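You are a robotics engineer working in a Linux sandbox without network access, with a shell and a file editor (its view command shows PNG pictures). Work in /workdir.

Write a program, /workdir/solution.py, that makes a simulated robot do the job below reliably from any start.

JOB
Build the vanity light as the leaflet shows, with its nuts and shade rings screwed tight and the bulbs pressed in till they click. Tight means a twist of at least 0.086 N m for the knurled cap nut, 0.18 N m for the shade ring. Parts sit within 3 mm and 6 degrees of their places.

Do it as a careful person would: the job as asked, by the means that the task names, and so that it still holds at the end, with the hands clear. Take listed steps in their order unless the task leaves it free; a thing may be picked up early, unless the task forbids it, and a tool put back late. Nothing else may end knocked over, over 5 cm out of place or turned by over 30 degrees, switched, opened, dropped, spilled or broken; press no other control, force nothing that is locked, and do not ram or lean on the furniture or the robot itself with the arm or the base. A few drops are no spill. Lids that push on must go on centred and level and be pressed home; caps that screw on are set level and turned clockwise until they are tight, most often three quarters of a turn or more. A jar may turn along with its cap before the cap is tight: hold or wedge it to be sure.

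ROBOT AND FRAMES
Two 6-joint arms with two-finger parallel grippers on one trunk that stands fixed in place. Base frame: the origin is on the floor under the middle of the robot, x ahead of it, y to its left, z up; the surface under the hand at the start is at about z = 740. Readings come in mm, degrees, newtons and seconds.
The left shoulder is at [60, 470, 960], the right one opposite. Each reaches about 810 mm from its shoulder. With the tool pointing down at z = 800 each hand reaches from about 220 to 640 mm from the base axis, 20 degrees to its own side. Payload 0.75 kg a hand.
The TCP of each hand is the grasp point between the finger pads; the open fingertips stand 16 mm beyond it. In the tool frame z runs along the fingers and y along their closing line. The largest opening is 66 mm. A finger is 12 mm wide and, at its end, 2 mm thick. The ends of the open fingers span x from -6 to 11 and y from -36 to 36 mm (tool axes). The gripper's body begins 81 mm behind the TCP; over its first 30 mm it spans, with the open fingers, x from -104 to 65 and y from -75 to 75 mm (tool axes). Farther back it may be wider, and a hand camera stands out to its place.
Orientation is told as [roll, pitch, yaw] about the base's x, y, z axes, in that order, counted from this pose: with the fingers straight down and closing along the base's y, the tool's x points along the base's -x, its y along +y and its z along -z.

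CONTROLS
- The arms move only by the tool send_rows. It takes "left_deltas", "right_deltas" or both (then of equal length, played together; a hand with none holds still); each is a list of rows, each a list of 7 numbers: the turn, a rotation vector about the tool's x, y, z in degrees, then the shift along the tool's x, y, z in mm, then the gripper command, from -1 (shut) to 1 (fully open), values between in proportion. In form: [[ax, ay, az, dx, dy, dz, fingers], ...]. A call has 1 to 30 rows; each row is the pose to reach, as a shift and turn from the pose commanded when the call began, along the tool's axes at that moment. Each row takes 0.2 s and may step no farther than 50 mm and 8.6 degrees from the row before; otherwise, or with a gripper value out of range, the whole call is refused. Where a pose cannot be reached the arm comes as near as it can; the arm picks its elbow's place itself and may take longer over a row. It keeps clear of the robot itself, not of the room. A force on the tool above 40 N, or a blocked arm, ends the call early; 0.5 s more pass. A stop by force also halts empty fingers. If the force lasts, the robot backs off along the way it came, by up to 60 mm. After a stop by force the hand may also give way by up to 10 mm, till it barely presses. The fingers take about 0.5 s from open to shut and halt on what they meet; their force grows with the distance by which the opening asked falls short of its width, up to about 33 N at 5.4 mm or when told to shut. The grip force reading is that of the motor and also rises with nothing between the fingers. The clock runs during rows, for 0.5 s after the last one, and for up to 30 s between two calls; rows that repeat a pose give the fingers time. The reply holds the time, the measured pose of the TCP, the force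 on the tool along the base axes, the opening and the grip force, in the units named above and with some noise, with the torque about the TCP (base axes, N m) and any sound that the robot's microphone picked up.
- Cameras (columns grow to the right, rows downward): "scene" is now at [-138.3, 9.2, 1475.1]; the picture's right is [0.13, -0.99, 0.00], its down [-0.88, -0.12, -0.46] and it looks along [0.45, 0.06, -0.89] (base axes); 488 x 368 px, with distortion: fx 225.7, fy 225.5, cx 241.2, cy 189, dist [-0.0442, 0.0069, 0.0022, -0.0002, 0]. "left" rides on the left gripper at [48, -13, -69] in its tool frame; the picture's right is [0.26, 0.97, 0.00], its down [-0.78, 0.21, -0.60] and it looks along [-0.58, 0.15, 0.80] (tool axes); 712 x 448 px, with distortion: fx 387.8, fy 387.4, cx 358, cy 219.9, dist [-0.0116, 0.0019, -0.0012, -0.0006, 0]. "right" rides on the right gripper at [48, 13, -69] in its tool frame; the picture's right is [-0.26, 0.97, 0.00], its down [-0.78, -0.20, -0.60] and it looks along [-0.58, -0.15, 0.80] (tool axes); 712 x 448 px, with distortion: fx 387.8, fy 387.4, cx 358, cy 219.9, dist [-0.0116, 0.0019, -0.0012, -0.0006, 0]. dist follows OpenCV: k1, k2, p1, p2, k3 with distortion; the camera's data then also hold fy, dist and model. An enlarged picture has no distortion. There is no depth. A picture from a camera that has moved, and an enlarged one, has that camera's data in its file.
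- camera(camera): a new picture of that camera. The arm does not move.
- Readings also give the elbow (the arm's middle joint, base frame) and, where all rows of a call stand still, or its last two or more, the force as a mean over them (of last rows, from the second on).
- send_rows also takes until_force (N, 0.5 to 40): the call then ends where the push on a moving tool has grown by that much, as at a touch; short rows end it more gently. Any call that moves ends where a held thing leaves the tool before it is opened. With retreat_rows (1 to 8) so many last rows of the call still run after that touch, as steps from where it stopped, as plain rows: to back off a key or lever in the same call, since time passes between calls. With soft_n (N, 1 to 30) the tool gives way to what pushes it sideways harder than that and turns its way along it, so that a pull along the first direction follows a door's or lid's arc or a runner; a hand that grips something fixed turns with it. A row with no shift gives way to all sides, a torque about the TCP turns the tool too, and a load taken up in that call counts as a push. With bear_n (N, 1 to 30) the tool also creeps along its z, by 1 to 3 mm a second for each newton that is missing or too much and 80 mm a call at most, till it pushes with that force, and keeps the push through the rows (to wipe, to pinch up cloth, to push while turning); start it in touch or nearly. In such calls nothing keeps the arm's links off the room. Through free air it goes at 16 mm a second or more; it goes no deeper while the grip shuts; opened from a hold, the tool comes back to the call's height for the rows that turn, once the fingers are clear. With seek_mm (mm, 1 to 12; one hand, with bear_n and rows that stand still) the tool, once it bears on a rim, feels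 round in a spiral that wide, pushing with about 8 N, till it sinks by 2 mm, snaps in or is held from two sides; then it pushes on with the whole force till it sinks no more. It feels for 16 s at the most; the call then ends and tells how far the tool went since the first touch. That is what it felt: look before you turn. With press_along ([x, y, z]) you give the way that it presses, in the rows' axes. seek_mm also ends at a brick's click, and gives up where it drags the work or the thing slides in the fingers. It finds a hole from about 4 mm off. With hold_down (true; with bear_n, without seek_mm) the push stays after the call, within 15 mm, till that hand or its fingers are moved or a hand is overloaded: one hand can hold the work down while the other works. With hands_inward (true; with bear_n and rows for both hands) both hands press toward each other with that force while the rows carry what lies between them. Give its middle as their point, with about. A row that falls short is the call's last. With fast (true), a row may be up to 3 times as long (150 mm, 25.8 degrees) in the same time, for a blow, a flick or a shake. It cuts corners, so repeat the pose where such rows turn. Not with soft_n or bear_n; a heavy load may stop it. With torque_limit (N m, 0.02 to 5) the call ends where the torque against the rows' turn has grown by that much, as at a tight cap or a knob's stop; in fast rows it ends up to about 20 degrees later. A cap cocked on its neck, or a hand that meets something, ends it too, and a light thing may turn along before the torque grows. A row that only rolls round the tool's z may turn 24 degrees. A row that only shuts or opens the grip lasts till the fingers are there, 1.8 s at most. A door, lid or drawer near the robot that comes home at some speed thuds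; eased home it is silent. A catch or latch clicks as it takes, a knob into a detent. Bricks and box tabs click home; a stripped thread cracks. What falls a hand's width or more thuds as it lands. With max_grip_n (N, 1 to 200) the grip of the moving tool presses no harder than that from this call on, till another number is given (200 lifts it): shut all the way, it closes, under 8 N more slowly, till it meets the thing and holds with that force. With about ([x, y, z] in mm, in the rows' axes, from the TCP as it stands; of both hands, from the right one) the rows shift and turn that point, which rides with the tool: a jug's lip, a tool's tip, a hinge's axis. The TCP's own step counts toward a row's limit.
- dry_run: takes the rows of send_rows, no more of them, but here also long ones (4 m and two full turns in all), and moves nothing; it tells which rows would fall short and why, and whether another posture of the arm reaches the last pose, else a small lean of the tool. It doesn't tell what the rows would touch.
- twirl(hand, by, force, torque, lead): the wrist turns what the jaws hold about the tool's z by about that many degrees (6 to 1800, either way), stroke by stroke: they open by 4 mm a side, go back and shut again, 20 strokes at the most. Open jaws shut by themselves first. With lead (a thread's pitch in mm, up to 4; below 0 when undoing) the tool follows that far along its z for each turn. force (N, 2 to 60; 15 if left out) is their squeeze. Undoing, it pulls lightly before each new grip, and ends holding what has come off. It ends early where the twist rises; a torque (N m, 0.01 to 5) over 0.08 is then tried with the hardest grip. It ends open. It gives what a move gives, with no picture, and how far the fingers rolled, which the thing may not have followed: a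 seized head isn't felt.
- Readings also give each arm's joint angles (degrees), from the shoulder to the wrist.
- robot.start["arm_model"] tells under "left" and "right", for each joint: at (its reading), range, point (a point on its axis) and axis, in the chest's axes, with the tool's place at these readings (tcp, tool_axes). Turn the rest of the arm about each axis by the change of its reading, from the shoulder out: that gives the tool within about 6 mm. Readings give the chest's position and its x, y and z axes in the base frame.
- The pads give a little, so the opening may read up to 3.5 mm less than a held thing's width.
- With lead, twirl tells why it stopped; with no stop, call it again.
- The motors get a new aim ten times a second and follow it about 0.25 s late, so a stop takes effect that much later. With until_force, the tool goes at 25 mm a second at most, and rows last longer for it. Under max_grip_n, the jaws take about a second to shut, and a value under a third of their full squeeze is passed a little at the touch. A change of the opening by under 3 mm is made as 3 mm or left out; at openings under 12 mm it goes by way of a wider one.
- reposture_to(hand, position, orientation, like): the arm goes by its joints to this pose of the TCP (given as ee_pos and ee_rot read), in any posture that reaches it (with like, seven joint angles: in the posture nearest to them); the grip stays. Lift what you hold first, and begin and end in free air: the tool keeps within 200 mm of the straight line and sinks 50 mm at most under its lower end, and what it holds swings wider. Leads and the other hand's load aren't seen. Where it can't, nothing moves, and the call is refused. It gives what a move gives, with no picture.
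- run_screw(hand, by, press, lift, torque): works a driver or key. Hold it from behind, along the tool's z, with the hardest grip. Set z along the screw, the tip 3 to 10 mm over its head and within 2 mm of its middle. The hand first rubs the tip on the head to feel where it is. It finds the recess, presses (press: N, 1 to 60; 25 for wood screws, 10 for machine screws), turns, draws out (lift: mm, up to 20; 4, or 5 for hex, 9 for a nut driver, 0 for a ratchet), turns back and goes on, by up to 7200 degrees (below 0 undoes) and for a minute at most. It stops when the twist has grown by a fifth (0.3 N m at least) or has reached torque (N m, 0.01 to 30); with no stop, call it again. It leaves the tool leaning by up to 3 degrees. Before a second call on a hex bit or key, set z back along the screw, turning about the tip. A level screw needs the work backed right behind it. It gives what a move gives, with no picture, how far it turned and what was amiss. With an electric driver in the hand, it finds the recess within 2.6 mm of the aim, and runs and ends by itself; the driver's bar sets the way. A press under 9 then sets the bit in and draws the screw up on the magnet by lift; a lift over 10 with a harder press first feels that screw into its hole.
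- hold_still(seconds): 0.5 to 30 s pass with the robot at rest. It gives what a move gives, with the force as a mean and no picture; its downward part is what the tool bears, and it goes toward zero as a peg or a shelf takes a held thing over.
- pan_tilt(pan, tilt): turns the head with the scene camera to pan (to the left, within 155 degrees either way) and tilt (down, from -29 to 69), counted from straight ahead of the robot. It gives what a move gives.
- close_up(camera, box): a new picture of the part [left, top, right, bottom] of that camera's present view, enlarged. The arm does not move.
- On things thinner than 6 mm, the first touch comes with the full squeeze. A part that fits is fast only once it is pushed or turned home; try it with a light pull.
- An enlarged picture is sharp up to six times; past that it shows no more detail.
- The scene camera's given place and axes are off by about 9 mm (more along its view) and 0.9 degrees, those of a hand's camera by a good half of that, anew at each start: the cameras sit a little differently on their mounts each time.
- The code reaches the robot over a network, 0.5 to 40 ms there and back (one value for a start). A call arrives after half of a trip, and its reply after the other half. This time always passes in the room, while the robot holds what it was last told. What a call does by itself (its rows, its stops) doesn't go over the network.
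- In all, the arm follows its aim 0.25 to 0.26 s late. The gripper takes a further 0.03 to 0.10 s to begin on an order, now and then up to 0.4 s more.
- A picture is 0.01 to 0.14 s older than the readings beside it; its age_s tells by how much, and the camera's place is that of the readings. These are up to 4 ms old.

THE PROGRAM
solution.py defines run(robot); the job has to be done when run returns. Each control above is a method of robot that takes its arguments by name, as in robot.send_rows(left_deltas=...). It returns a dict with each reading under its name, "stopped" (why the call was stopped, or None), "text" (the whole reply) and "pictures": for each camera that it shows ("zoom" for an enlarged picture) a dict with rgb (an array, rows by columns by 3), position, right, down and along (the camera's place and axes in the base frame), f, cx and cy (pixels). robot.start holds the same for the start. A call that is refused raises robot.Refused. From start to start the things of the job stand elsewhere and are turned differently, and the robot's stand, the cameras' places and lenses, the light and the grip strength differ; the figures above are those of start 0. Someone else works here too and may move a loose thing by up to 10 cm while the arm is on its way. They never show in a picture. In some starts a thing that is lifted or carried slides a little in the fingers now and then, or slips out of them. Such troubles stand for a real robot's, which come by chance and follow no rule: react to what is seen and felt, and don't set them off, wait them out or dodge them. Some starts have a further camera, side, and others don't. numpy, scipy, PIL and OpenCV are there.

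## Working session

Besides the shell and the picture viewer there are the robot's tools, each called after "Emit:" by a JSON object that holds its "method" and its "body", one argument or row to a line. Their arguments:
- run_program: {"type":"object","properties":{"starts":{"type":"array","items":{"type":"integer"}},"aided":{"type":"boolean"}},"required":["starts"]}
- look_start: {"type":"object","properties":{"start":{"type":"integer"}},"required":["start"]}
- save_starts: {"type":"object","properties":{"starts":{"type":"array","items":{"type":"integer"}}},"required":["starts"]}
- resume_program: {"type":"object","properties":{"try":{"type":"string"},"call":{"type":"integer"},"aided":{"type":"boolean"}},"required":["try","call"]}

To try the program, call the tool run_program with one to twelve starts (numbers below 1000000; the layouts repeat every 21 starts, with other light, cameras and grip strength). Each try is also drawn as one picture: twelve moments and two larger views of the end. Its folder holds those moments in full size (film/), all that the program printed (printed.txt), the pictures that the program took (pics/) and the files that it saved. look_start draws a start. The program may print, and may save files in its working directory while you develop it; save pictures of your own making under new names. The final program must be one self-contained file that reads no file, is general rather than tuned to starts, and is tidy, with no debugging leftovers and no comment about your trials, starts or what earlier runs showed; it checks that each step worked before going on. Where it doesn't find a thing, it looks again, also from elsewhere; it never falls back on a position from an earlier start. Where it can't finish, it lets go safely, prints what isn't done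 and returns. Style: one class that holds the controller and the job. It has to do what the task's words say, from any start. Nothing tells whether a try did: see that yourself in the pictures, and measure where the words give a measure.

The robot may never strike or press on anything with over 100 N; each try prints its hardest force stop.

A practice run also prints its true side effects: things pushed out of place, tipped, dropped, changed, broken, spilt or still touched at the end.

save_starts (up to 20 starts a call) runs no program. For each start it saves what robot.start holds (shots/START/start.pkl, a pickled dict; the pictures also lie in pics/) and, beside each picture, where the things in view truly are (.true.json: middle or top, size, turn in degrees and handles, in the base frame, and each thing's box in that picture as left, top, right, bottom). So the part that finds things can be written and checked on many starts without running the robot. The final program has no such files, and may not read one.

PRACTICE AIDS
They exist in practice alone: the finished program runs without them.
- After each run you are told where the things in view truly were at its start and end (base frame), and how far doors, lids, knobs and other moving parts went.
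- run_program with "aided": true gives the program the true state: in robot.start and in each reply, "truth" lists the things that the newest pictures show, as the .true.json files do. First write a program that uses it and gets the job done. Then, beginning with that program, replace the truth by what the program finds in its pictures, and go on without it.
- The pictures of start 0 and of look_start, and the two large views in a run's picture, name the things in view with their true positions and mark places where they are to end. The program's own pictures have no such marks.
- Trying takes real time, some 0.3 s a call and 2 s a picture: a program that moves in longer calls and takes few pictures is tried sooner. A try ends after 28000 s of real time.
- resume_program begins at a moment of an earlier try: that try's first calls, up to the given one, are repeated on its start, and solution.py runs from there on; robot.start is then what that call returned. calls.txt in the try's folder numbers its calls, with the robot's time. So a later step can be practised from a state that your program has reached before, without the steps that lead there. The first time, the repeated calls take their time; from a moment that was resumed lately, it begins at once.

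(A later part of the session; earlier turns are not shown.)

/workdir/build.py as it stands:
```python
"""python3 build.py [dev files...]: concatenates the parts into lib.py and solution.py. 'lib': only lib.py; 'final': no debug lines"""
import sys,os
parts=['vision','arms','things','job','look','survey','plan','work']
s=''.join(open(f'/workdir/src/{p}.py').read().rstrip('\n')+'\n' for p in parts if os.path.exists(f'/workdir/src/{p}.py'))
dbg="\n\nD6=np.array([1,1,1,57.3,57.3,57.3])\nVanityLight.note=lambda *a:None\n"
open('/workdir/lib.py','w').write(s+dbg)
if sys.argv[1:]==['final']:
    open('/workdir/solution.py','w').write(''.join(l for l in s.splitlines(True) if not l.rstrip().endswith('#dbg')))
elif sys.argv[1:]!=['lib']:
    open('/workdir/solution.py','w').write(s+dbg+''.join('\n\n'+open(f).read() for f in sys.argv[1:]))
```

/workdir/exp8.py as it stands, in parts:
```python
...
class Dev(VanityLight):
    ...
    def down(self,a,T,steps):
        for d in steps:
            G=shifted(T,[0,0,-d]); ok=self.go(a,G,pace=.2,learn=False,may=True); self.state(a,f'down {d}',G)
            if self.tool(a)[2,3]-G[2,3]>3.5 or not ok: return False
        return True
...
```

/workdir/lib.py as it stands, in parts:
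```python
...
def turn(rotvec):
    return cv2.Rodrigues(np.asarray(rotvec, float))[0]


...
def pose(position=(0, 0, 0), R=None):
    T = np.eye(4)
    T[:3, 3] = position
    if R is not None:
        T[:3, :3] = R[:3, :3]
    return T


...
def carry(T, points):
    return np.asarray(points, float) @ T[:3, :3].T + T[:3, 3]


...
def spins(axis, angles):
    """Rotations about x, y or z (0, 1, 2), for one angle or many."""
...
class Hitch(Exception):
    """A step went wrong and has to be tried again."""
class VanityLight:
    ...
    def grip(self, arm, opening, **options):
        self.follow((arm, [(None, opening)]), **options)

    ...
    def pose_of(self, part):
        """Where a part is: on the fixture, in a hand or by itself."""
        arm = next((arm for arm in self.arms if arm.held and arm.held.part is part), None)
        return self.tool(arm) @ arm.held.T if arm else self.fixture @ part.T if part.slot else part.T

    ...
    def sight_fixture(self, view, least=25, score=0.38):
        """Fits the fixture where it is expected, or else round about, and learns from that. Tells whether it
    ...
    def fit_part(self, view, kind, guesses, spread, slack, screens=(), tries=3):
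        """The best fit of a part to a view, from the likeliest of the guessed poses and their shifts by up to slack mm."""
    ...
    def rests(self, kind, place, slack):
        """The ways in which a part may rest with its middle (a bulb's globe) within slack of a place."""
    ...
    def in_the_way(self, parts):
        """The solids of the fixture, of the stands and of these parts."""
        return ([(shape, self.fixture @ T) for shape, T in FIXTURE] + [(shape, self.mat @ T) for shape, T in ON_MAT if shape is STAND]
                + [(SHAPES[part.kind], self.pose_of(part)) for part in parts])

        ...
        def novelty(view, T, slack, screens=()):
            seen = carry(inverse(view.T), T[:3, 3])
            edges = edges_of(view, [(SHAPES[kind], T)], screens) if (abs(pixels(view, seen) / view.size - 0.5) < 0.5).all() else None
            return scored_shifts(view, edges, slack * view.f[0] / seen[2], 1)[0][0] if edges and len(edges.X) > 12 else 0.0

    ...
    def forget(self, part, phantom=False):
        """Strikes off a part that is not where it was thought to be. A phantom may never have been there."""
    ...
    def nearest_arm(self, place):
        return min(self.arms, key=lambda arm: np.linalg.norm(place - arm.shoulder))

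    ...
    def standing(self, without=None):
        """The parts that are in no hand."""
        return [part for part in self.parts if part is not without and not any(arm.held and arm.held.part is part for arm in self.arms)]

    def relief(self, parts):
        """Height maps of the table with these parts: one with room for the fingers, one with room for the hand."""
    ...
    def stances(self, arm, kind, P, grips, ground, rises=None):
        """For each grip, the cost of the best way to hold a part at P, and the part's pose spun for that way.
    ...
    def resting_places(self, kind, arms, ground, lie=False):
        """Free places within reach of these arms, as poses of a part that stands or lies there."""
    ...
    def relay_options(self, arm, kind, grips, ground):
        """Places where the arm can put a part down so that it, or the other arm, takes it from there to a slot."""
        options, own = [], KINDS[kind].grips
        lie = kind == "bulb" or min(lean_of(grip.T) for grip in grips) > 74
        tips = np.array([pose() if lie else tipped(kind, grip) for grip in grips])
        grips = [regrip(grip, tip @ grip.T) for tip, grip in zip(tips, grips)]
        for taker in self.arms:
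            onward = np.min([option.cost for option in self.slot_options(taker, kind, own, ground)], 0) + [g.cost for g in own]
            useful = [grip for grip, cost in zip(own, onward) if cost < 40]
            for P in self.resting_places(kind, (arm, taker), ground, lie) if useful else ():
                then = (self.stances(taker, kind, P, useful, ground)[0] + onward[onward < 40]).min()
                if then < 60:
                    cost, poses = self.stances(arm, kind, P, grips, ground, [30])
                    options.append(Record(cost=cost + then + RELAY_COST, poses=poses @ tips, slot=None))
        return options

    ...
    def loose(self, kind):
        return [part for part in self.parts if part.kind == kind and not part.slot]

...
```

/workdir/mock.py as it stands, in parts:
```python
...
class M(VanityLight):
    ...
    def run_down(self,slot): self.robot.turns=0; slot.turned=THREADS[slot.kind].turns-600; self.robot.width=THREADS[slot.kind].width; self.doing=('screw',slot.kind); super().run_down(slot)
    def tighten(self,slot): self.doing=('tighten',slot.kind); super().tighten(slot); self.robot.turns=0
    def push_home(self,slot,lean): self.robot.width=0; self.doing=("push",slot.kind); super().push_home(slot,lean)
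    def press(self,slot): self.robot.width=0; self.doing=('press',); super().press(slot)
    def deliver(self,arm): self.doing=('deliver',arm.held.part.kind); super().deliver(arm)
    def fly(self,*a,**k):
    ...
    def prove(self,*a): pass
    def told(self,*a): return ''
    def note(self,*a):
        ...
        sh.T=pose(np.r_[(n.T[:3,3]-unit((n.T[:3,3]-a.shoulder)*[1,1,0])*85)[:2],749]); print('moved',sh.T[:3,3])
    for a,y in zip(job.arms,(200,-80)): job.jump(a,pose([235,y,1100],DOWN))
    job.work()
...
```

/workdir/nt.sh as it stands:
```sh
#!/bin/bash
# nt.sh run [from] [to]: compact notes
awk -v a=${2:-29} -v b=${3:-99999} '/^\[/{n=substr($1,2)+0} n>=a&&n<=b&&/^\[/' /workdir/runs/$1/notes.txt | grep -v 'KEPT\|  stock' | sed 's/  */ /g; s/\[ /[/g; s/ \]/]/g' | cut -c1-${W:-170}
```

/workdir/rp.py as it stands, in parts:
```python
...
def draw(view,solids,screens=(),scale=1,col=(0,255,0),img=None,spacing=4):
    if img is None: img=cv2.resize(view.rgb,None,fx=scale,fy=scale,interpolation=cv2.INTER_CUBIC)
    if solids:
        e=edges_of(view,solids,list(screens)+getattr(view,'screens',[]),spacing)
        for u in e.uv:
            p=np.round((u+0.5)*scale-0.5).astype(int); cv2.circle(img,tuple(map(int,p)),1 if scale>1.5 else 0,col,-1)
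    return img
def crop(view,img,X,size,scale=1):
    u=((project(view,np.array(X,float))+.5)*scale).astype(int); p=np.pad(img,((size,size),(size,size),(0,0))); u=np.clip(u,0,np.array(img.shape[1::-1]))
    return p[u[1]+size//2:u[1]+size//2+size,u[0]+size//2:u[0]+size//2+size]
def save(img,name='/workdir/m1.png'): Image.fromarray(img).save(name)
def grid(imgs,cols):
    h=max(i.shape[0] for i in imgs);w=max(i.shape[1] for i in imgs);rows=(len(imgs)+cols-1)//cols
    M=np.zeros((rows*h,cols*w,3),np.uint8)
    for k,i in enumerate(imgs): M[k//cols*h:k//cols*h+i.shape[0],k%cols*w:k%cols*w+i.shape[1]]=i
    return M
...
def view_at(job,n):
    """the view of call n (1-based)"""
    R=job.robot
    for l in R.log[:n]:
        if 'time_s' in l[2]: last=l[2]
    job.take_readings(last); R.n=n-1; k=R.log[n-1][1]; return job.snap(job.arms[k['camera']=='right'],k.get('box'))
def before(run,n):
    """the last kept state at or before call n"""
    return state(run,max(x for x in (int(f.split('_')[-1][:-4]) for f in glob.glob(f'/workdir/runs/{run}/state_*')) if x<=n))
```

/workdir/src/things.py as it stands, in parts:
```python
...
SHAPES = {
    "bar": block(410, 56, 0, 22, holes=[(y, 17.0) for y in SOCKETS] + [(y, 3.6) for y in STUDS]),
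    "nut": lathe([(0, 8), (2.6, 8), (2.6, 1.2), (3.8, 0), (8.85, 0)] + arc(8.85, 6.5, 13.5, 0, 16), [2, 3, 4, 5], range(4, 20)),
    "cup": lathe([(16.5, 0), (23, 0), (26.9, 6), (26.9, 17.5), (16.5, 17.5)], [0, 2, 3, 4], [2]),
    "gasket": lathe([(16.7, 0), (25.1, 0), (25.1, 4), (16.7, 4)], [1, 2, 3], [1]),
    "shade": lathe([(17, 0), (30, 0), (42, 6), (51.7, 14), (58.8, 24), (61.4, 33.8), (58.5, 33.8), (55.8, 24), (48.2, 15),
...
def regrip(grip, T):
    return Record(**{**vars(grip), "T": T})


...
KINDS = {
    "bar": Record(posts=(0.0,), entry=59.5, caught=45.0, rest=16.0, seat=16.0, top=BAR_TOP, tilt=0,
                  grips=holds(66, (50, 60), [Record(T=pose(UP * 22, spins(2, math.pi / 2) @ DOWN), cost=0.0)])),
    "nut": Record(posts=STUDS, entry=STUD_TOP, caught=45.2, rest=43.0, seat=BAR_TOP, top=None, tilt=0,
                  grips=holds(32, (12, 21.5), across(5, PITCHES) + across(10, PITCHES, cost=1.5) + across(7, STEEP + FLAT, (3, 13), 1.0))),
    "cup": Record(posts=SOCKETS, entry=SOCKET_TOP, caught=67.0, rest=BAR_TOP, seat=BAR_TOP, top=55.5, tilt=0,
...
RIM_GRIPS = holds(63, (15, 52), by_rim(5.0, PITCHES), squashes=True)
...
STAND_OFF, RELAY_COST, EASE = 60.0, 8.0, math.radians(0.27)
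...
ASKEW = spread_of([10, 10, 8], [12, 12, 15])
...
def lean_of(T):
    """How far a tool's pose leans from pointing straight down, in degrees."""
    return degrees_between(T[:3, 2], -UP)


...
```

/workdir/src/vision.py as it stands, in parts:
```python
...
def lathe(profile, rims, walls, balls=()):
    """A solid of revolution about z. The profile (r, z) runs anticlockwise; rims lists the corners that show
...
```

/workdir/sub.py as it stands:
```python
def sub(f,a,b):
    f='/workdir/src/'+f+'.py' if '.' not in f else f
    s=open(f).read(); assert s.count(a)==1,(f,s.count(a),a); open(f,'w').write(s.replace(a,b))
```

```bash
cd /workdir && for x in "025_start84 186 300" "025_start85 122 140" "025_start88 232 260" "025_start94 172 190"; do set -- $x; echo == $1; W=130 ./nt.sh $1 $2 $3 | grep 'PICK\| part \|HITCH\|gap\| load\|DELIVER' | cut -c1-130 | head -14; done
```

```text
== 025_start84
[186 260.8] PICK cup left cost 0.2 grip 0 [438.15 341.08 787.18] lean 1 d 399 q456 [-5. 46. 23.] to 0.0
[188 267.6] part 0.82 0.82 n231 [0.23 -0.07 0.19] axis [-0.02 0. 1.] z 787.4
[190 270.5] gap 52.7 high 0.3
[191 271.9] DELIVER cup cost 0.1 0.0 lean 0 d 500 q456 [-4. 60. 1.]
[193 274.0] load 0.73 n319 [0.2 -0.12 0.36 0.61 0.26 -0.01] at [1.96 -0.16 25.68] gap 52.7
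[202 283.2] PICK cup left cost 8.3 grip 8 [329. -161.67 749.96] lean 35 d 564 q456 [5. 31. -13.] to 140.0
[204 285.5] part 0.80 0.80 n220 [7.91 2.28 -0.88] axis [-0. -0. 1.] z 749.1
[207 289.2] gap 52.5 high 1.0
[208 290.6] DELIVER cup cost 3.3 140.0 lean 36 d 500 q456 [20. 84. -144.]
[211 296.2] HITCH the cup slipped out of the fingers
[213 298.6] PICK cup left cost 25.1 grip 20 [619.25 51.42 746.45] lean 35 d 584 q456 [-22. 38. -4.] to 140.0
[215 301.8] part 0.46 0.46 n160 [6.27 18.32 -3.54] axis [0.67 -0.02 0.74] z 742.9
[220 306.8] gap 0.0 high 0.5
[222 309.2] HITCH the fingers missed the cup
== 025_start85
[122 162.7] PICK cup left cost 1.3 grip 4 [339.99 -53.59 746.9] lean 20 d 522 q456 [2. 42. -2.] to -140.0
[127 170.1] part 0.49 0.49 n218 [0.32 0.88 2.48] axis [-0.02 0.04 1.] z 749.4
[129 172.9] gap 52.3 high 0.2
[130 174.2] DELIVER cup cost 0.8 -140.0 lean 20 d 536 q456 [1. 49. 1.]
[132 176.1] load 0.47 n272 [-1.92 0.55 1.77 -0.61 1.19 0.23] at [4.1 0.55 26.49] gap 52.3
[139 183.7] PICK cup left cost 5.5 grip 7 [270.6 -148.42 746.12] lean 29 d 553 q456 [-15. 41. -112.] to 140.0
== 025_start88
[232 307.4] PICK cup left cost 0.6 grip 1 [353.54 200.17 744.05] lean 1 d 397 q456 [-2. 43. 19.] to 0.0
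[234 314.8] part 0.53 0.53 n231 [-0.12 0.6 4.46] axis [-0.02 0.03 1.] z 748.5
[234 314.8] PICK cup left cost 0.1 grip 0 [353.42 200.77 748.51] lean 2 d 392 q456 [-3. 41. -1.] to 0.0
[236 316.0] part 0.55 0.55 n209 [-0.02 0.08 1.12] axis [-0.04 0.04 1.] z 749.6
[238 319.1] gap 52.6 high -0.5
[239 320.4] DELIVER cup cost 0.0 0.0 lean 0 d 506 q456 [-2. 63. 2.]
[241 322.4] load 0.49 n316 [-0.06 0.13 0.82 -0.49 2.32 0.03] at [3.67 0.1 25.28] gap 52.6
[247 330.1] PICK ring left cost 10.5 grip 3 [539.32 101.48 749.89] lean 20 d 535 q456 [-14. 46. -146.] to [333.79 67.16]
[249 333.5] part 0.84 0.84 n201 [-0.2 0.14 1.06] axis [-0.05 -0.01 1.] z 750.9
[251 336.2] gap 44.9 high -1.8
[252 337.6] DELIVER ring cost 9.1 [333.7 67.06] lean 20 d 513 q456 [18. 69. 58.]
[254 341.8] load 0.76 n322 [2.1 0.24 0.77 -1.92 2.32 -0.62] at [1.72 0.25 22.19] gap 44.9
[257 346.2] PICK ring left cost 16.2 grip 10 [574.85 14.4 748.54] lean 42 d 555 q456 [-38. 28. 52.] to [333.9 173.94]
[259 349.5] part 0.79 0.79 n212 [-3.91 2.24 1.28] axis [0. 0. 1.] z 749.8
== 025_start94
[172 212.7] PICK cup left cost 20.2 grip 0 [557.52 46.93 735.45] lean 19 d 583 q456 [0. 56. 17.] to -140.0
[174 219.7] part 0.37 0.37 n248 [-5.18 3.15 6.56] axis [-0.06 0.08 1.] z 742.0
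[174 219.7] HITCH the cup is not where it was
[180 226.0] PICK cup left cost 19.3 grip 24 [675.3 170.89 766.] lean 40 d 567 q456 [-34. 37. 8.] to [334.04 177.71]
[182 234.0] part 0.44 0.56 n103 [10.54 -1.17 8.01] axis [0.64 0.08 0.77] z 774.0
[184 236.4] gap 0.0 high -1.6
[186 239.1] HITCH the fingers missed the cup
[186 239.1] PICK cup left cost 20.5 grip 22 [685.85 169.72 774.01] lean 40 d 574 q456 [-30. 38. 8.] to -140.0
[188 240.2] part 0.69 0.69 n183 [1.43 -12.56 -24.27] axis [0.73 0.1 0.68] z 749.7
[188 240.2] PICK cup left cost 47.0 grip 23 [687.28 157.16 749.74] lean 32 d 592 q456 [-1. 45. 152.] to [334.36 245.83]
[190 243.4] part 0.13 0.13 n237 [-23.45 16.22 3.32] axis [0.82 0.08 0.57] z 753.1
[190 243.4] HITCH the cup is not where it was
```

```bash
cd /workdir && cat > iv.py <<'EOF'
"""iv.py: both ends of cups in close views"""
from rp import *
import re
UPD=lambda k: pose(2*SHAPES[k].middle,spins(0,math.pi))
def test(run,n,place,show=None):
    job=before(run,n); job.note=lambda *a:None
    for a in job.arms: a.blocked=[]
    part=min(job.loose('cup'),key=lambda p:np.linalg.norm(p.T[:2,3]-place[:2]),default=None)
    if part is None or np.linalg.norm(part.T[:2,3]-place[:2])>30: part=None
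    v=view_at(job,n); job.sight_fixture(v,least=120)
    P=pose(place); c=carry(P,SHAPES['cup'].middle); sc=job.in_the_way(job.standing(part))
    G=[P]+job.rests('cup',c,12)
    a=job.fit_part(v,'cup',G,ASKEW,18,sc,tries=5); b=job.fit_part(v,'cup',[a.T@UPD('cup')],ASKEW,8,sc,tries=2)
    print(run,n,'up %.2f/%.2f n%d  down %.2f/%.2f n%d'%(a.score,a.worth,a.count,b.score,b.worth,b.count),flush=True)
    if show is not None: show+= [crop(v,draw(v,[],scale=2),c,260,2),crop(v,draw(v,[(SHAPES['cup'],b.T)],scale=2),c,260,2)]
if sys.argv[1]=='inv':
    S=[]
    for run,n,p in (('025_start85',127,(340,-53,749)),('025_start88',234,(353,200,749)),('025_start88',236,(353,200,749)),('025_start94',174,(553,50,749))): test(run,n,np.array(p,float),S)
    save(grid(S,4))
else:
  for run in sys.argv[1:]:
    for m in re.finditer(r'PICK cup .*?grip \d+ \[(.*?)\].*\n(?:.*\n)*?\[(\d+) \S+\]\s+part ',open(f'runs/{run}/notes.txt').read()):
        test(run,int(m[2]),np.array([float(x) for x in m[1].split()]))
EOF
python3 build.py lib >/dev/null; rm -f m1.png; python3 iv.py inv; python3 iv.py $(ls runs | grep '^028') | awk '{print $4,$7}' | tr '\n' ';'
```

```text
025_start85 127 up 0.48/0.48 n211  down 0.57/0.57 n185
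025_start88 234 up 0.51/0.51 n216  down 0.66/0.66 n209
025_start88 236 up 0.54/0.54 n197  down 0.66/0.66 n192
025_start94 174 up 0.35/0.35 n237  down 0.54/0.54 n217
0.69/0.69 0.43/0.43;0.81/0.81 0.53/0.53;0.86/0.86 0.53/0.53;0.86/0.86 0.53/0.53;0.82/0.82 0.52/0.52;0.72/0.72 0.57/0.57;0.79/0.79 0.53/0.53;0.78/0.78 0.49/0.49;0.85/0.85 0.63/0.63;0.77/0.77 0.49/0.49;0.85/0.85 0.56/0.56;0.82/0.82 0.50/0.50;0.79/0.79 0.46/0.46;0.81/0.81 0.47/0.47;0.77/0.77 0.50/0.50;0.83/0.83 0.48/0.48;0.80/0.80 0.51/0.51;0.89/0.89 0.55/0.55;0.83/0.83 0.54/0.54;0.87/0.87 0.55/0.55;0.88/0.88 0.53/0.53;0.87/0.87 0.53/0.53;0.87/0.87 0.54/0.54;0.85/0.85 0.61/0.60;0.86/0.86 0.54/0.54;0.80/0.80 0.53/0.53;0.83/0.83 0.55/0.55;0.81/0.81 0.53/0.53;0.85/0.85 0.53/0.53;0.82/0.81 0.55/0.54;0.80/0.80 0.55/0.55;0.84/0.84 0.50/0.50;0.84/0.84 0.53/0.53;0.81/0.81 0.49/0.49;0.83/0.83 0.54/0.54;0.85/0.85 0.53/0.53;0.80/0.80 0.48/0.48;0.90/0.90 0.63/0.63;0.78/0.78 0.51/0.51;0.81/0.81 0.47/0.47;0.77/0.77 0.47/0.47;0.80/0.80 0.51/0.51;0.87/0.87 0.57/0.57;0.79/0.79 0.45/0.45;
```

View /workdir/m1.png

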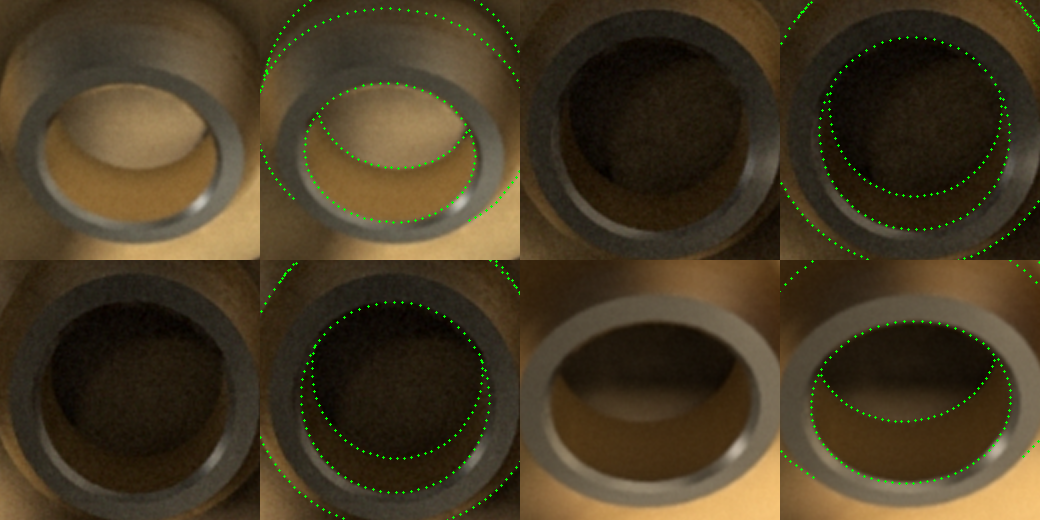

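```bash
cd /workdir && cp -r src old/src_028b && python3 - <<'EOF'
from sub import sub
sub('things','''lathe([(16.5, 0), (23, 0), (26.9, 6), (26.9, 17.5), (16.5, 17.5)], [0, 2, 3, 4], [2])''','''lathe([(16.5, 0), (21, 0), (23, 0.5), (26.9, 6), (26.9, 17.5), (16.5, 17.5)], [0, 1, 3, 4, 5], [3])''')
EOF
python3 build.py lib >/dev/null; python3 iv.py inv; python3 iv.py $(ls runs | grep '^028') | awk '{print $4,$7}' | sed 's#/[0-9.]*##g' | tr '\n' ';'; grep -n "def outline" -A45 src/vision.py
```

```text
025_start85 127 up 0.48/0.48 n211  down 0.45/0.45 n258
025_start88 234 up 0.51/0.51 n216  down 0.57/0.57 n283
025_start88 236 up 0.54/0.54 n197  down 0.54/0.54 n264
025_start94 174 up 0.35/0.35 n237  down 0.45/0.45 n302
0.69 0.37;0.81 0.39;0.86 0.41;0.86 0.40;0.82 0.43;0.72 0.43;0.79 0.40;0.78 0.40;0.85 0.46;0.77 0.38;0.85 0.43;0.82 0.34;0.79 0.43;0.81 0.41;0.77 0.39;0.83 0.43;0.80 0.38;0.89 0.42;0.83 0.46;0.87 0.41;0.88 0.44;0.87 0.40;0.87 0.41;0.85 0.42;0.86 0.39;0.80 0.35;0.83 0.42;0.81 0.37;0.85 0.39;0.82 0.42;0.80 0.43;0.84 0.37;0.84 0.42;0.81 0.37;0.83 0.41;0.85 0.39;0.80 0.43;0.90 0.46;0.78 0.37;0.81 0.40;0.77 0.37;0.80 0.38;0.87 0.43;0.79 0.40;135:def outline(shape, eye, step):
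136-    """Points on a shape's edges as seen from eye: places, tangents and the way out of the solid."""
137-    found = []
138-    if shape.kind == "block":
139-        for a, b in shape.lines:
140-            n = max(int(np.linalg.norm(b - a) / (1.5 * step)), 1)
141-            X = a + (b - a) * ((np.arange(n) + 0.5) / n)[:, None]
142-            found.append((X, np.tile(unit(b - a), (n, 1)), 0 * X))
143-        for y, radius in shape.holes:
144-            out, along = circle(radius, step)
145-            found.append((out * radius + [0, y, shape.top], along, 0 * out))
146-    else:
147-        for i in shape.rims:
148-            (r, z), n = shape.P[i], unit(shape.N[i] + shape.N[i - 1])
149-            out, along = circle(r, step)
150-            found.append((out * r + [0, 0, z], along, out * n[0] + UP * n[1]))
151-        for z, radius in shape.balls:
152-            sine, R = radius / max(np.linalg.norm(eye - UP * z), radius), swing(UP, eye - UP * z)
153-            out, along = circle(radius, step)
154-            out = (out * math.sqrt(1 - sine ** 2) + UP * sine) @ R.T
155-            found.append((UP * z + out * radius, along @ R.T, out))
156-        reach, bearing = math.hypot(eye[0], eye[1]), math.atan2(eye[1], eye[0])
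157-        for i in shape.walls:
158-            n = max(int(round(np.linalg.norm(shape.D[i]) / step)), 1)
159-            r, z = (shape.P[i] + shape.D[i] * ((np.arange(n) + 0.5) / n)[:, None]).T
160-            nr, nz = shape.N[i]
161-            c = (nr * r - nz * (eye[2] - z)) / (nr * reach + 1e-9)
162-            r, z, c = (v[abs(c) < 0.97] for v in (r, z, c))
163-            for side in (1, -1):
164-                a = bearing + side * np.arccos(c)
165-                out = np.c_[np.cos(a), np.sin(a), 0 * a]
166-                X, N = out * r[:, None] + UP * z[:, None], out * nr + UP * nz
167-                found.append((X, unit(np.cross(N, eye - X)), N))
168-    return [np.concatenate(v) for v in zip(*found)] if found else [np.zeros((0, 3))] * 3
169-
170-
171-def hides(shape, points, eye):
172-    """Which points the shape hides from eye (all in the shape's frame)."""
173-    hidden = np.zeros(len(points), bool)
174-    rays = unit(eye - points)
175-    to = shape.middle - points
176-    along = np.maximum((to * rays).sum(1), 0)
177-    near = np.linalg.norm(to - rays * along[:, None], axis=1) < shape.size + 1
178-    X, V = points[near], rays[near]
179-    if shape.kind == "block":
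180-        rate = V @ shape.normals.T
```

```bash
cd /workdir && sed -i 's/c,260,2)/c,420,2)/g' iv.py && rm -f m1.png && python3 iv.py inv >/dev/null && python3 -c "
from PIL import Image
im=Image.open('m1.png'); im.resize((im.width*3//4,im.height*3//4)).save('m1.png')"
```

```text
(no output)
```

View /workdir/m1.png

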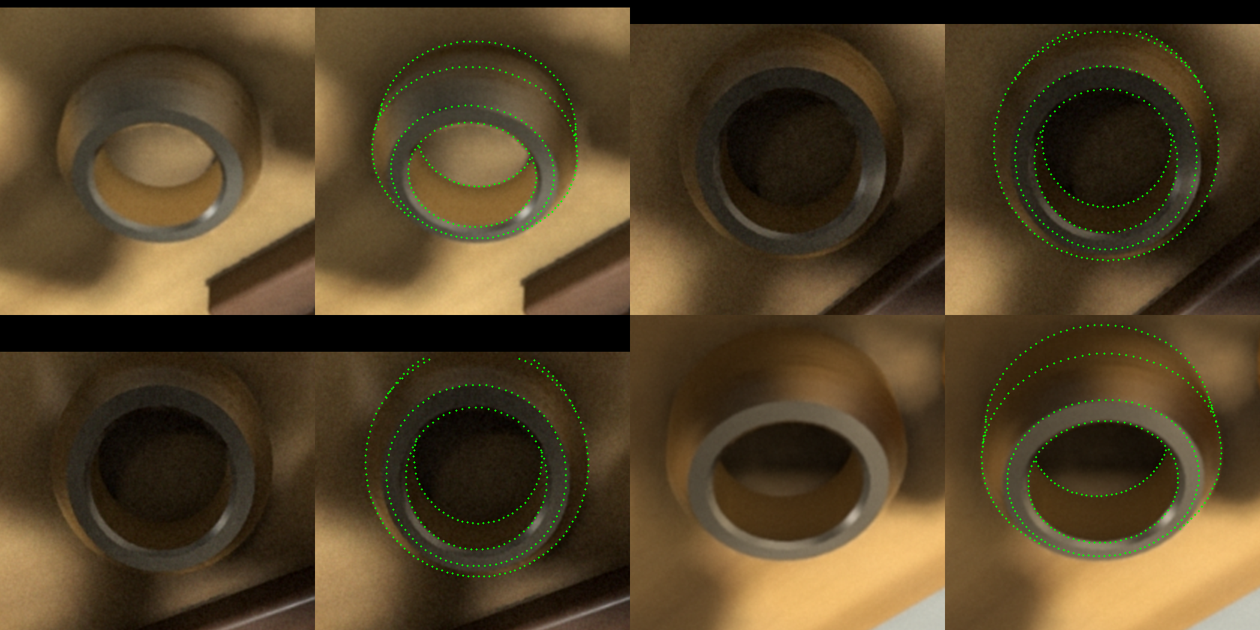

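```bash
cd /workdir && cat > iv2.py <<'EOF'
from rp import *
import re
UPD=lambda k: pose(2*SHAPES[k].middle,spins(0,math.pi))
C=[]
def add(run,n,place,inv):
    job=before(run,n); job.note=lambda *a:None
    for a in job.arms: a.blocked=[]
    part=min(job.loose('cup'),key=lambda p:np.linalg.norm(p.T[:2,3]-place[:2]),default=None)
    if part is None or np.linalg.norm(part.T[:2,3]-place[:2])>30: part=None
    v=view_at(job,n); job.sight_fixture(v,least=120); job.robot=None
    C.append((job,v,place,job.in_the_way(job.standing(part)),inv))
for run,n,p in (('025_start85',127,(340,-53,749)),('025_start88',234,(353,200,749)),('025_start88',236,(353,200,749)),('025_start94',174,(553,50,749))): add(run,n,np.array(p,float),1)
for run in sorted(glob.glob('runs/028*'))[:6]:
    for m in re.finditer(r'PICK cup .*?grip \d+ \[(.*?)\].*\n(?:.*\n)*?\[(\d+) \S+\]\s+part ',open(f'{run}/notes.txt').read()):
        add(run[5:],int(m[2]),np.array([float(x) for x in m[1].split()]),0)
M={'old':([(16.5, 0), (23, 0), (26.9, 6), (26.9, 17.5), (16.5, 17.5)], [0, 2, 3, 4], [2]),
 'r22':([(16.5, 0), (22, 0), (26.9, 6), (26.9, 17.5), (16.5, 17.5)], [0,1, 2, 3, 4], [2]),
 'r22 smooth':([(16.5, 0), (22, 0), (24.8,3),(26.3,6.5),(26.9, 11), (26.9, 17.5), (16.5, 17.5)], [0,1,5,6], [1,2,3,4]),
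 'r22 smooth2':([(16.5, 0), (22, 0), (24,2.5),(25.6,6),(26.6, 11), (26.9, 17.5), (16.5, 17.5)], [0,1,5,6], [1,2,3,4]),
 'r21.6 smooth3':([(16.5, 0), (21.6, 0), (24.8,3),(26.9, 8), (26.9, 17.5), (16.5, 17.5)], [0,1,4,5], [1,2,3]),
 'r22 cone':([(16.5, 0), (22, 0), (26.9, 7), (26.9, 17.5), (16.5, 17.5)], [0,1,3,4], [1,2]),
}
for name,m in M.items():
    SHAPES['cup']=lathe(*m); R=[]
    for job,v,place,sc,inv in C:
        P=pose(place); c=carry(P,SHAPES['cup'].middle)
        a=job.fit_part(v,'cup',[P]+job.rests('cup',c,12),ASKEW,18,sc,tries=5); b=job.fit_part(v,'cup',[a.T@UPD('cup')],ASKEW,8,sc,tries=2); R.append((a.score,b.score))
    R=np.array(R); print(name,'inv up',R[:4,0],'down',R[:4,1],'| upright up mean %.3f min %.2f, margin min %.2f'%(R[4:,0].mean(),R[4:,0].min(),(R[4:,0]-R[4:,1]).min()),flush=True)
EOF
python3 iv2.py
```

```text
old inv up [0.48 0.51 0.54 0.35] down [0.57 0.66 0.66 0.54] | upright up mean 0.821 min 0.69, margin min 0.14
r22 inv up [0.48 0.51 0.54 0.35] down [0.51 0.67 0.63 0.53] | upright up mean 0.821 min 0.69, margin min 0.29
r22 smooth inv up [0.45 0.45 0.45 0.34] down [0.57 0.7  0.67 0.58] | upright up mean 0.825 min 0.67, margin min 0.26
r22 smooth2 inv up [0.44 0.44 0.45 0.31] down [0.56 0.68 0.65 0.57] | upright up mean 0.829 min 0.68, margin min 0.33
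r21.6 smooth3 inv up [0.47 0.44 0.45 0.35] down [0.57 0.63 0.62 0.54] | upright up mean 0.835 min 0.69, margin min 0.25
r22 cone inv up [0.47 0.43 0.46 0.35] down [0.58 0.71 0.69 0.61] | upright up mean 0.837 min 0.69, margin min 0.26
```

```bash
cd /workdir && python3 - <<'EOF'
from sub import sub
sub('things','''lathe([(16.5, 0), (21, 0), (23, 0.5), (26.9, 6), (26.9, 17.5), (16.5, 17.5)], [0, 1, 3, 4, 5], [3])''','''lathe([(16.5, 0), (22, 0), (26.9, 7), (26.9, 17.5), (16.5, 17.5)], [0, 1, 3, 4], [1, 2])''')
sub('things','''TOPPLES = {"nut": (90,), "ring": (35, 60, 85), "bulb": (50, 77, 105, 130)}
''','''# The tilts at which a part may come to lie when it has fallen, and the turns of those that may land upside down.
TOPPLES = {"nut": (90,), "cup": (90, 140, 180), "ring": (35, 60, 85), "bulb": (50, 77, 105, 130)}
UPENDED = {kind: pose(2 * SHAPES[kind].middle, spins(0, math.pi)) for kind in ("cup", "ring")}
''')
sub('things','''"""The pose of a nut, or of a bulb, that lies on its side over a place with its top toward heading."""''','''"""The pose of a round part that lies on its side over a place, with its top toward heading."""''')
sub('plan','''    def cheapest(self, arm, part, grips, before, early, beat=np.inf):''','''    def righting_options(self, arm, kind, grips, ground):
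        """Where a part that is held upside down can be put: on its edge, to be taken from its top next,
        or else as it is, to be taken more from the side."""
        own, options = [grip for grip in KINDS[kind].grips if lean_of(grip.T) < 60], []
        places = [(P, self.stances(arm, kind, P, own, ground)[0].min()) for P in self.resting_places(kind, [arm], ground, True)]
        for P, then in places + [(P @ UPENDED[kind], 45) for P in self.resting_places(kind, [arm], ground)]:
            cost, poses = self.stances(arm, kind, P, grips, ground, [30])
            options.append(Record(cost=cost + then, poses=poses, slot=None))
        return options

    def cheapest(self, arm, part, grips, before, early, beat=np.inf):''')
sub('plan','''        if before.min() + RELAY_COST + 2 < min([beat] + [(option.cost + before).min() for option in options]):
''','''        if part.kind in UPENDED and min(lean_of(grip.T) for grip in grips) > 90:
            options = self.righting_options(arm, part.kind, grips, ground)
        elif before.min() + RELAY_COST + 2 < min([beat] + [(option.cost + before).min() for option in options]):
''')
sub('plan','''        return RIM_GRIPS if threaded else KINDS[part.kind].grips
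''','''        grips = RIM_GRIPS if threaded else KINDS[part.kind].grips
        return [regrip(grip, UPENDED[part.kind] @ grip.T) for grip in grips] if part.kind in UPENDED and part.T[2, 2] < -0.3 else grips
''')
sub('work','''        fit = self.fit_part(view, kind, guesses, spread, 18, self.in_the_way(self.standing(part)), tries=5)
''','''        screens = self.in_the_way(self.standing(part))
        fit = self.fit_part(view, kind, guesses, spread, 18, screens, tries=5)
        if kind == "cup":
            fit = max(fit, self.fit_part(view, kind, [fit.T @ UPENDED[kind]], spread, 8, screens),
                      key=lambda end: end.score + 0.05 * (end.T[:3, 2] @ P[:3, 2] > 0))
        elif kind == "ring" and fit.T[:3, 2] @ P[:3, 2] < -0.5:
            fit.T = fit.T @ UPENDED[kind]
''')
sub('work','''        """Measures a loose part from close by. Returns its pose, spun as nearly like P as can be."""''','''        """Measures a loose part from close by. Returns its pose, spun as nearly like P as can be.
        A cup shows which end is up; a ring does not."""''')
sub('work','''        places = self.resting_places(kind, [arm], self.relief(self.standing()), kind == "bulb")
''','''        ground = self.relief(self.standing())
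        places = self.resting_places(kind, [arm], ground) if kind != "bulb" else []
        places += [T @ UPENDED[kind] for T in places] if kind in UPENDED else []
        places += self.resting_places(kind, [arm], ground, True) if kind in TOPPLES else []
''')
sub('work','''            part.T, part.slot, slot.part, part.askew = fit.T, None, None, True
''','''            self.unmount(slot, fit.T)
''')
sub('work','''        spec, part = KINDS[slot.kind], slot.part
        arm = self.nearest_arm(carry(self.fixture, [0, slot.y, 0]))''','''        spec, arm = KINDS[slot.kind], self.nearest_arm(carry(self.fixture, [0, slot.y, 0]))''')
sub('work','''        elif slot.tries > 3:
            self.forget(part)
''','''        elif slot.tries > 3:
            self.forget(slot.part)
''')
sub('work','''    def lower(self, arm, at, spec):''','''    @staticmethod
    def unmount(slot, T):
        """Notes that a part lies at the pose T on its post, and has to be taken off again."""
        slot.part.T, slot.part.askew, slot.part.slot = T, True, None
        slot.part = None

    def lower(self, arm, at, spec):''')
sub('work','''        if not slot.done:
            slot.snug = max(twists) > 0.7 * thread.tight
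            raise Hitch(f"the {slot.kind} is not tight yet")
''','''        if slot.done:
            return
        slot.snug = max(twists) > 0.7 * thread.tight
        if slot.snug or slot.turned < thread.turns + 900:
            raise Hitch(f"the {slot.kind} is not tight yet")
        if slot.kind in UPENDED:
            self.unmount(slot, self.pose_of(slot.part) @ UPENDED[slot.kind])
        else:
            self.forget(slot.part)
        raise Hitch(f"the {slot.kind} does not take the thread: it may be upside down")
''')
EOF
python3 build.py lib; cat mk.sh; cat pl1.py | head -40; grep -n "def swing" -A10 src/vision.py
```

```text
#!/bin/bash
# mk.sh layouts: compact mock
python3 mock.py "$@" -v 2>&1 | awk '/PICK/{for(i=1;i<=NF;i++) if($i=="cost" && $(i+1)>28) print; next} /HITCH|robot s|Stopped|Not done|Trace|Error|File|JUMP|LIMIT|FAR|REFUSED/' | sed 's/  */ /g' | cut -c1-150
from lib import *
import pickle,sys,time
np.set_printoptions(precision=2,suppress=True,linewidth=200)
A=pickle.load(open('alltruth.pkl','rb'))
NAMES={'bar':'cover bar','nut':'cap nut','cup':'socket cup','gasket':'gasket','shade':'dish','ring':'shade ring','bulb':'bulb'}
def make(s,rng):
    job=VanityLight(Record(start=pickle.load(open(f'shots/{s}/start.pkl','rb'))))
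    g=np.mean([t['centre'] for t in A[s] if 'gasket' in t['name']],0); job.fixture=job.mat=pose([g[0]-130,g[1]-125,749])
    for k,n in NAMES.items():
        for t in A[s]:
            if n not in t['name']: continue
            c=np.array(t['centre']); S=SHAPES[k]
            if k=='bar': T=pose(c-S.middle,spins(2,math.radians(t['yaw']+90)))
            elif k=='bulb' or t['tilt']>60:
                l=c-job.mat[:3,3]; z=MAT if -160<l[0]<180 and abs(l[1])<475 else TABLE
                T=lying(k,np.r_[c[:2],z],rng.uniform(0,6.28))
            else:
                l=c-job.mat[:3,3]; d=[l[0]+160,180-l[0],475-l[1],l[1]+475]; o=np.array([[-1,0,0],[1,0,0],[0,1,0],[0,-1,0]])[np.argmin(d)]
                R=turn(np.cross(UP,o)*math.radians(t['tilt'])); T=pose(c-R@S.middle,R)
            job.parts.append(Record(kind=k,T=T,slot=None,failed=[],askew=False,waits=0))
    return job
def describe(job,arm,T):
    q,d=job.joints(arm,T); return 'lean %2.0f d %3.0f q4 %4.0f q5 %3.0f q6 %4.0f'%(degrees_between(T[:3,2],-UP),d,*np.degrees(q[3:]))
if __name__=='__main__':
  for s in map(int,sys.argv[2:]):
    job=make(s,np.random.default_rng(s)); out=[]; t0=time.time(); total=0; n=0
    for k in KINDS:
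        while any(p.kind==k and p.slot is None for p in job.parts):
            t=time.time(); b=job.plan_pick(job.shut_in(),True) if k=="shade" and len(job.loose(k))==3 and job.shut_in() else job.plan_pick(job.loose(k),False); n+=1
            if not np.isfinite(b.cost): print(s,k,'NO PLAN'); break
            w=b.way
            line='%d %-6s %-5s cost %5.1f at %s pick %s | %s %s  %.1fs'%(s,b.part.kind,b.arm.name,b.cost,b.part.T[:2,3].round(),describe(job,b.arm,b.P@KINDS[b.part.kind].grips[b.grip].T),'slot %4d'%w.slot.y if w.slot else 'RELAY %s'%w.goal[:2,3].round(),describe(job,b.arm,w.goal@KINDS[b.part.kind].grips[b.grip].T),time.time()-t)
            if b.cost>float(sys.argv[1]): print(line)
            if w.slot: w.slot.part=b.part; w.slot.done=True; b.part.slot=w.slot; b.part.T=pose([0,w.slot.y,KINDS[k].seat])
            else: b.part.T=pose([*w.goal[:2,3],MAT]) if w.goal[2,2]>.8 else w.goal
            if n>40: break
    print(s,'picks',n,'parts',len(job.parts),'time %.1f'%(time.time()-t0))
50:def swing(a, b):
51-    """The smallest rotation that takes direction a to direction b."""
52-    a, b = unit(a), unit(b)
53-    axis = np.cross(a, b)
54-    if np.linalg.norm(axis) < 1e-9 and a @ b < 0:
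55-        axis = np.cross(a, np.eye(3)[np.argmin(abs(a))])
56-        return turn(unit(axis) * math.pi)
57-    return turn(unit(axis) * math.atan2(np.linalg.norm(axis), a @ b))
58-
59-
60-def degrees_between(a, b):
```

```bash
cd /workdir && python3 - <<'EOF'
from sub import sub
sub('plan','''lie = kind == "bulb" or min(lean_of(grip.T) for grip in grips) > 74''','''lie = kind == "bulb" or kind == "nut" and min(lean_of(grip.T) for grip in grips) > 74''')
s=open('mock.py').read()
s=s.replace('''    def tighten(self,slot): self.doing''','''    def tighten(self,slot):
        if '-i' in sys.argv and slot.kind=='ring' and not hasattr(slot,'was'):
            slot.was=1; slot.part.T[2,3]=64; self.unmount(slot,self.pose_of(slot.part)@UPENDED['ring']); raise Hitch('upside down')
        self.doing''')
s=s.replace('''    for a,y in zip(job.arms,(200,-80))''','''    if '-i' in sys.argv:
        for c in job.loose('cup')[:2]: c.T=c.T@UPENDED['cup']
    for a,y in zip(job.arms,(200,-80))''')
s=s.replace("def told(self,*a): return ''","def told(self,arm,T): return 'lean %.0f'%lean_of(T)")
open('mock.py','w').write(s)
EOF
python3 build.py lib; for l in 1 3; do python3 mock.py $l -i -v 2>&1 | grep 'PICK cup\|PICK ring\|DELIVER cup\|DELIVER ring\|HITCH\|robot s\|Error\|Trace\|File\|Stopped\|Not done' | sed 's/  */ /g' | cut -c1-130; done
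```

```text
 163 PICK cup right cost 2.5 grip 4 [ 442. -138. 749.25] lean 20 to -140.0
 173 DELIVER cup cost 1.4 -140.0 lean 20
 181 PICK cup right cost 6.7 grip 11 [ 274.15 -142. 764.27] lean 29 to [ 347.81 -129.31]
 187 DELIVER cup cost 5.3 [ 347.81 -129.31] lean 43
 193 PICK cup right cost 8.4 grip 9 [ 335. -279. 766.75] lean 42 to [ 347.81 -212.44]
 200 DELIVER cup cost 6.1 [ 347.81 -212.44] lean 49
 206 PICK cup left cost 9.3 grip 11 [ 347.8 -129.32 775.9 ] lean 42 to 140.0
 215 DELIVER cup cost 4.5 140.0 lean 48
 225 PICK cup right cost 13.4 grip 18 [ 347.79 -212.44 775.9 ] lean 28 to [329.9 55. ]
 233 DELIVER cup cost 10.7 [329.9 55. ] lean 37
 239 PICK cup left cost 0.0 grip 0 [329.57 54.54 749. ] lean 0 to 0.0
 248 DELIVER cup cost 0.0 0.0 lean 0
 346 PICK ring left cost 9.4 grip 2 [533. 130. 749.] lean 10 to [329.9 66.88]
 351 DELIVER ring cost 8.2 [329.9 66.88] lean 10
 357 PICK ring left cost 12.5 grip 6 [588. 87. 749.2] lean 28 to [329.9 185.62]
 363 DELIVER ring cost 10.0 [329.9 185.62] lean 28
 369 PICK ring left cost 15.4 grip 8 [573. 25. 749.2] lean 35 to [329.9 256.88]
 376 DELIVER ring cost 10.8 [329.9 256.88] lean 35
 432 PICK ring left cost 0.0 grip 0 [329.99 66.73 749. ] lean 0 to 0.0
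 438 DELIVER ring cost 0.0 0.0 lean 0
 478 HITCH upside down
 478 PICK ring left cost 0.0 grip 0 [329.73 185.92 749. ] lean 0 to 0.0
 487 DELIVER ring cost 0.0 0.0 lean 0
 539 PICK ring left cost 0.1 grip 0 [329.89 256.89 749. ] lean 0 to 140.0
 545 DELIVER ring cost 0.0 140.0 lean 0
 586 HITCH upside down
 586 PICK ring left cost 9.4 grip 8 [443. 290. 832.6] lean 35 to [376.79 504.18]
 593 DELIVER ring cost 6.9 [376.79 504.18] lean 55
 601 PICK ring left cost 11.0 grip 18 [443. 150. 832.6] lean 42 to [458.86 492.3 ]
 608 DELIVER ring cost 6.2 [458.86 492.3 ] lean 49
 615 PICK ring left cost 12.0 grip 17 [376.78 504.17 771.7 ] lean 59 to 140.0
 624 DELIVER ring cost 3.6 140.0 lean 42
 678 PICK ring left cost 15.3 grip 25 [458.85 492.29 771.7 ] lean 30 to [423.69 458.75]
 684 DELIVER ring cost 11.8 [423.69 458.75] lean 37
 690 PICK ring left cost 2.0 grip 4 [422.86 458.77 749. ] lean 20 to -140.0
 696 DELIVER ring cost 0.7 -140.0 lean 20
 738 HITCH upside down
 738 PICK ring right cost 8.9 grip 8 [443. 10. 832.6] lean 35 to [ 348.55 -272.55]
 752 DELIVER ring cost 6.6 [ 348.55 -272.55] lean 55
 759 PICK ring right cost 8.4 grip 7 [ 348.54 -272.56 771.7 ] lean 56 to -140.0
 765 DELIVER ring cost 3.2 -140.0 lean 35
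1 robot s 894 calls 534 pics 92 real 42 {}
 179 PICK cup right cost 2.3 grip 4 [ 470. -190. 749.25] lean 20 to -140.0
 190 DELIVER cup cost 1.1 -140.0 lean 20
 198 PICK cup right cost 8.3 grip 9 [ 344. -296. 766.75] lean 42 to [ 385.43 -250.06]
 204 DELIVER cup cost 6.1 [ 385.43 -250.06] lean 49
 210 PICK cup right cost 8.7 grip 9 [ 351. -173. 766.75] lean 42 to [ 385.43 -166.94]
 216 DELIVER cup cost 6.1 [ 385.43 -166.94] lean 49
 222 PICK cup right cost 13.2 grip 18 [ 385.43 -250.07 775.9 ] lean 28 to [379.9 64.38]
 228 DELIVER cup cost 10.6 [379.9 64.38] lean 37
 235 PICK cup left cost 0.0 grip 0 [379.67 63.83 749. ] lean 0 to 140.0
 244 DELIVER cup cost 0.0 140.0 lean 0
 253 PICK cup right cost 13.4 grip 12 [ 385.43 -166.95 775.9 ] lean 42 to 0.0
 261 DELIVER cup cost 10.5 0.0 lean 48
 367 PICK ring left cost 16.1 grip 13 [583. 80. 749.] lean 28 to [379.9 135.62]
 376 DELIVER ring cost 9.6 [379.9 135.62] lean 28
 430 PICK ring left cost 0.0 grip 0 [379.77 135.83 749. ] lean 0 to 140.0
 438 DELIVER ring cost 0.0 140.0 lean 0
 479 HITCH upside down
 479 PICK ring right cost 2.8 grip 6 [ 586. -131. 749.2] lean 28 to -140.0
 493 DELIVER ring cost 1.4 -140.0 lean 28
 533 HITCH upside down
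 533 PICK ring right cost 8.9 grip 8 [493. -40. 832.6] lean 35 to [ 398.55 -322.55]
 542 DELIVER ring cost 6.6 [ 398.55 -322.55] lean 55
 549 PICK ring right cost 7.6 grip 8 [ 398.54 -322.56 771.7 ] lean 55 to -140.0
 556 DELIVER ring cost 2.8 -140.0 lean 35
 609 PICK ring left cost 9.1 grip 8 [493. 240. 832.6] lean 35 to [384.69 354.32]
 620 DELIVER ring cost 6.6 [384.69 354.32] lean 55
 627 PICK ring left cost 7.7 grip 10 [384.68 354.33 771.7 ] lean 48 to 140.0
 634 DELIVER ring cost 4.3 140.0 lean 42
 689 PICK ring right cost 17.8 grip 12 [ 673. -129. 749.2] lean 48 to 0.0
 699 DELIVER ring cost 10.2 0.0 lean 48
 743 HITCH upside down
 743 PICK ring left cost 9.0 grip 8 [493. 100. 832.6] lean 35 to [384.69 354.32]
 752 DELIVER ring cost 6.6 [384.69 354.32] lean 55
 758 PICK ring left cost 7.7 grip 10 [384.68 354.33 771.7 ] lean 48 to 0.0
 765 DELIVER ring cost 4.3 0.0 lean 42
3 robot s 895 calls 530 pics 88 real 37 {('pick', 'ring'): (-1, 374), ('fly', 'deliver', 'shade'): (3, 421)}
```

```bash
cd /workdir && python3 - <<'EOF'
from sub import sub
sub('survey','''if fit.worth > 0.6 and novelty(''','''if fit.worth > (0.5 if fit.score > 0.75 else 0.6) and novelty(''')
EOF
python3 build.py lib; (K=cup python3 ff.py 025_start84 025_start85 025_start88 > /tmp/ff1.txt 2>&1 &); K=cup python3 ff.py 025_start89 025_start91 025_start94 2>&1 | cut -c1-170; sleep 20; cut -c1-170 /tmp/ff1.txt
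```

```text
025_start89 120 cup -> (array([ 344., -268.,  759.]), 2) 79s  [([443.0, -136.0, 796.0], 0), ([346.0, -270.0, 758.0], 0)]
025_start89 149 cup -> (array([380.,  75., 766.]), 31) 80s  [([443.0, -90.0, 796.0], 0), ([381.0, 73.0, 768.0], 31)]
025_start94 110 cup -> (array([479.,  34., 784.]), 35) 63s  [([506.0, -91.0, 758.0], 0), ([476.0, 36.0, 785.0], 36)]
025_start94 137 cup -> (array([389., 235., 769.]), 38) 72s  [([443.0, 389.0, 796.0], 0), ([384.0, 237.0, 769.0], 38)]
025_start94 165 cup -> (array([553.,  51., 756.]), 179) 89s  [([548.0, 53.0, 758.0], 180), ([443.0, 249.0, 796.0], 0)]
```

```bash
cd /workdir && cat /tmp/ff1.txt | cut -c1-170; python3 - <<'EOF'
from sub import sub
sub('things','''    return [pose(R=turn(R[:, 0] * math.radians(tilt))) for tilt in tilts for R in spins(2, np.arange(count) * 2 * math.pi / count)]''',
'''    return [pose(R=turn(R[:, 0] * math.radians(tilt))) for tilt in tilts
            for R in spins(2, np.arange(count if tilt % 180 else 1) * 2 * math.pi / count)]''')
sub('things','''"cup": (90, 140, 180)''','''"cup": (90, 180)''')
EOF
python3 build.py lib; cat sr.py | head -30; sleep 100; cat /tmp/ff1.txt | cut -c1-170
```

```text
"""survey regression: python3 sr.py runs..."""
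from rp import *
NAMES={'bar':'cover bar','nut':'cap nut','cup':'socket cup','gasket':'gasket','shade':'dish','ring':'shade ring','bulb':'bulb'}
for run in sys.argv[1:]:
    R=Replay(run); job=VanityLight(R); L=[]; job.note=lambda *a:L.append(a); t=time.time()
    try: job.survey()
    except Exception as e: print(run,'ERR',repr(e)[:80]); continue
    st=[(a[1],float(a[3].split()[0]),a[5],a[2]) for a in L if a[0]=='  stock']
    ok=sorted((w,k) for k,w,s,p in st if not s and w>.55); spare=sorted(((w,k) for k,w,s,p in st if s),reverse=True)
    print(run[-7:],'parts',len(job.parts),'low',ok[:3],'spare',spare[:2],'nuts',[(w,tuple(map(int,p[:2]))) for k,w,s,p in st if k=='nut' and not s],[p.T[:3,2].round(1) for p in job.parts if p.kind=='nut' and p.T[2,2]<.5],'%.0fs'%(time.time()-t))
025_start84 149 cup -> (array([409., -49., 789.]), 38) 74s  [([409.0, -50.0, 786.0], 41), ([335.0, -161.0, 758.0], 0), ([420.0, -140.0, 758.0], 0)]
025_start84 180 cup -> None 61s  [([439.0, 339.0, 796.0], 0)]
025_start85 148 cup -> None 68s  [([471.0, 350.0, 787.0], 48)]
025_start85 187 cup -> None 71s  [([443.0, 150.0, 796.0], 0), ([444.0, 340.0, 796.0], 0)]
025_start88 146 cup -> (array([380.,  38., 766.]), 26) 90s  [([375.0, 37.0, 767.0], 26), ([420.0, -140.0, 758.0], 0)]
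025_start88 175 cup -> (array([369., -61., 767.]), 24) 67s  [([367.0, -61.0, 762.0], 12)]
025_start88 226 cup -> (array([353., 202., 759.]), 179) 68s  [([351.0, 201.0, 758.0], 180), ([443.0, 290.0, 796.0], 0), ([443.0, 10.0, 796.0], 0)]
```

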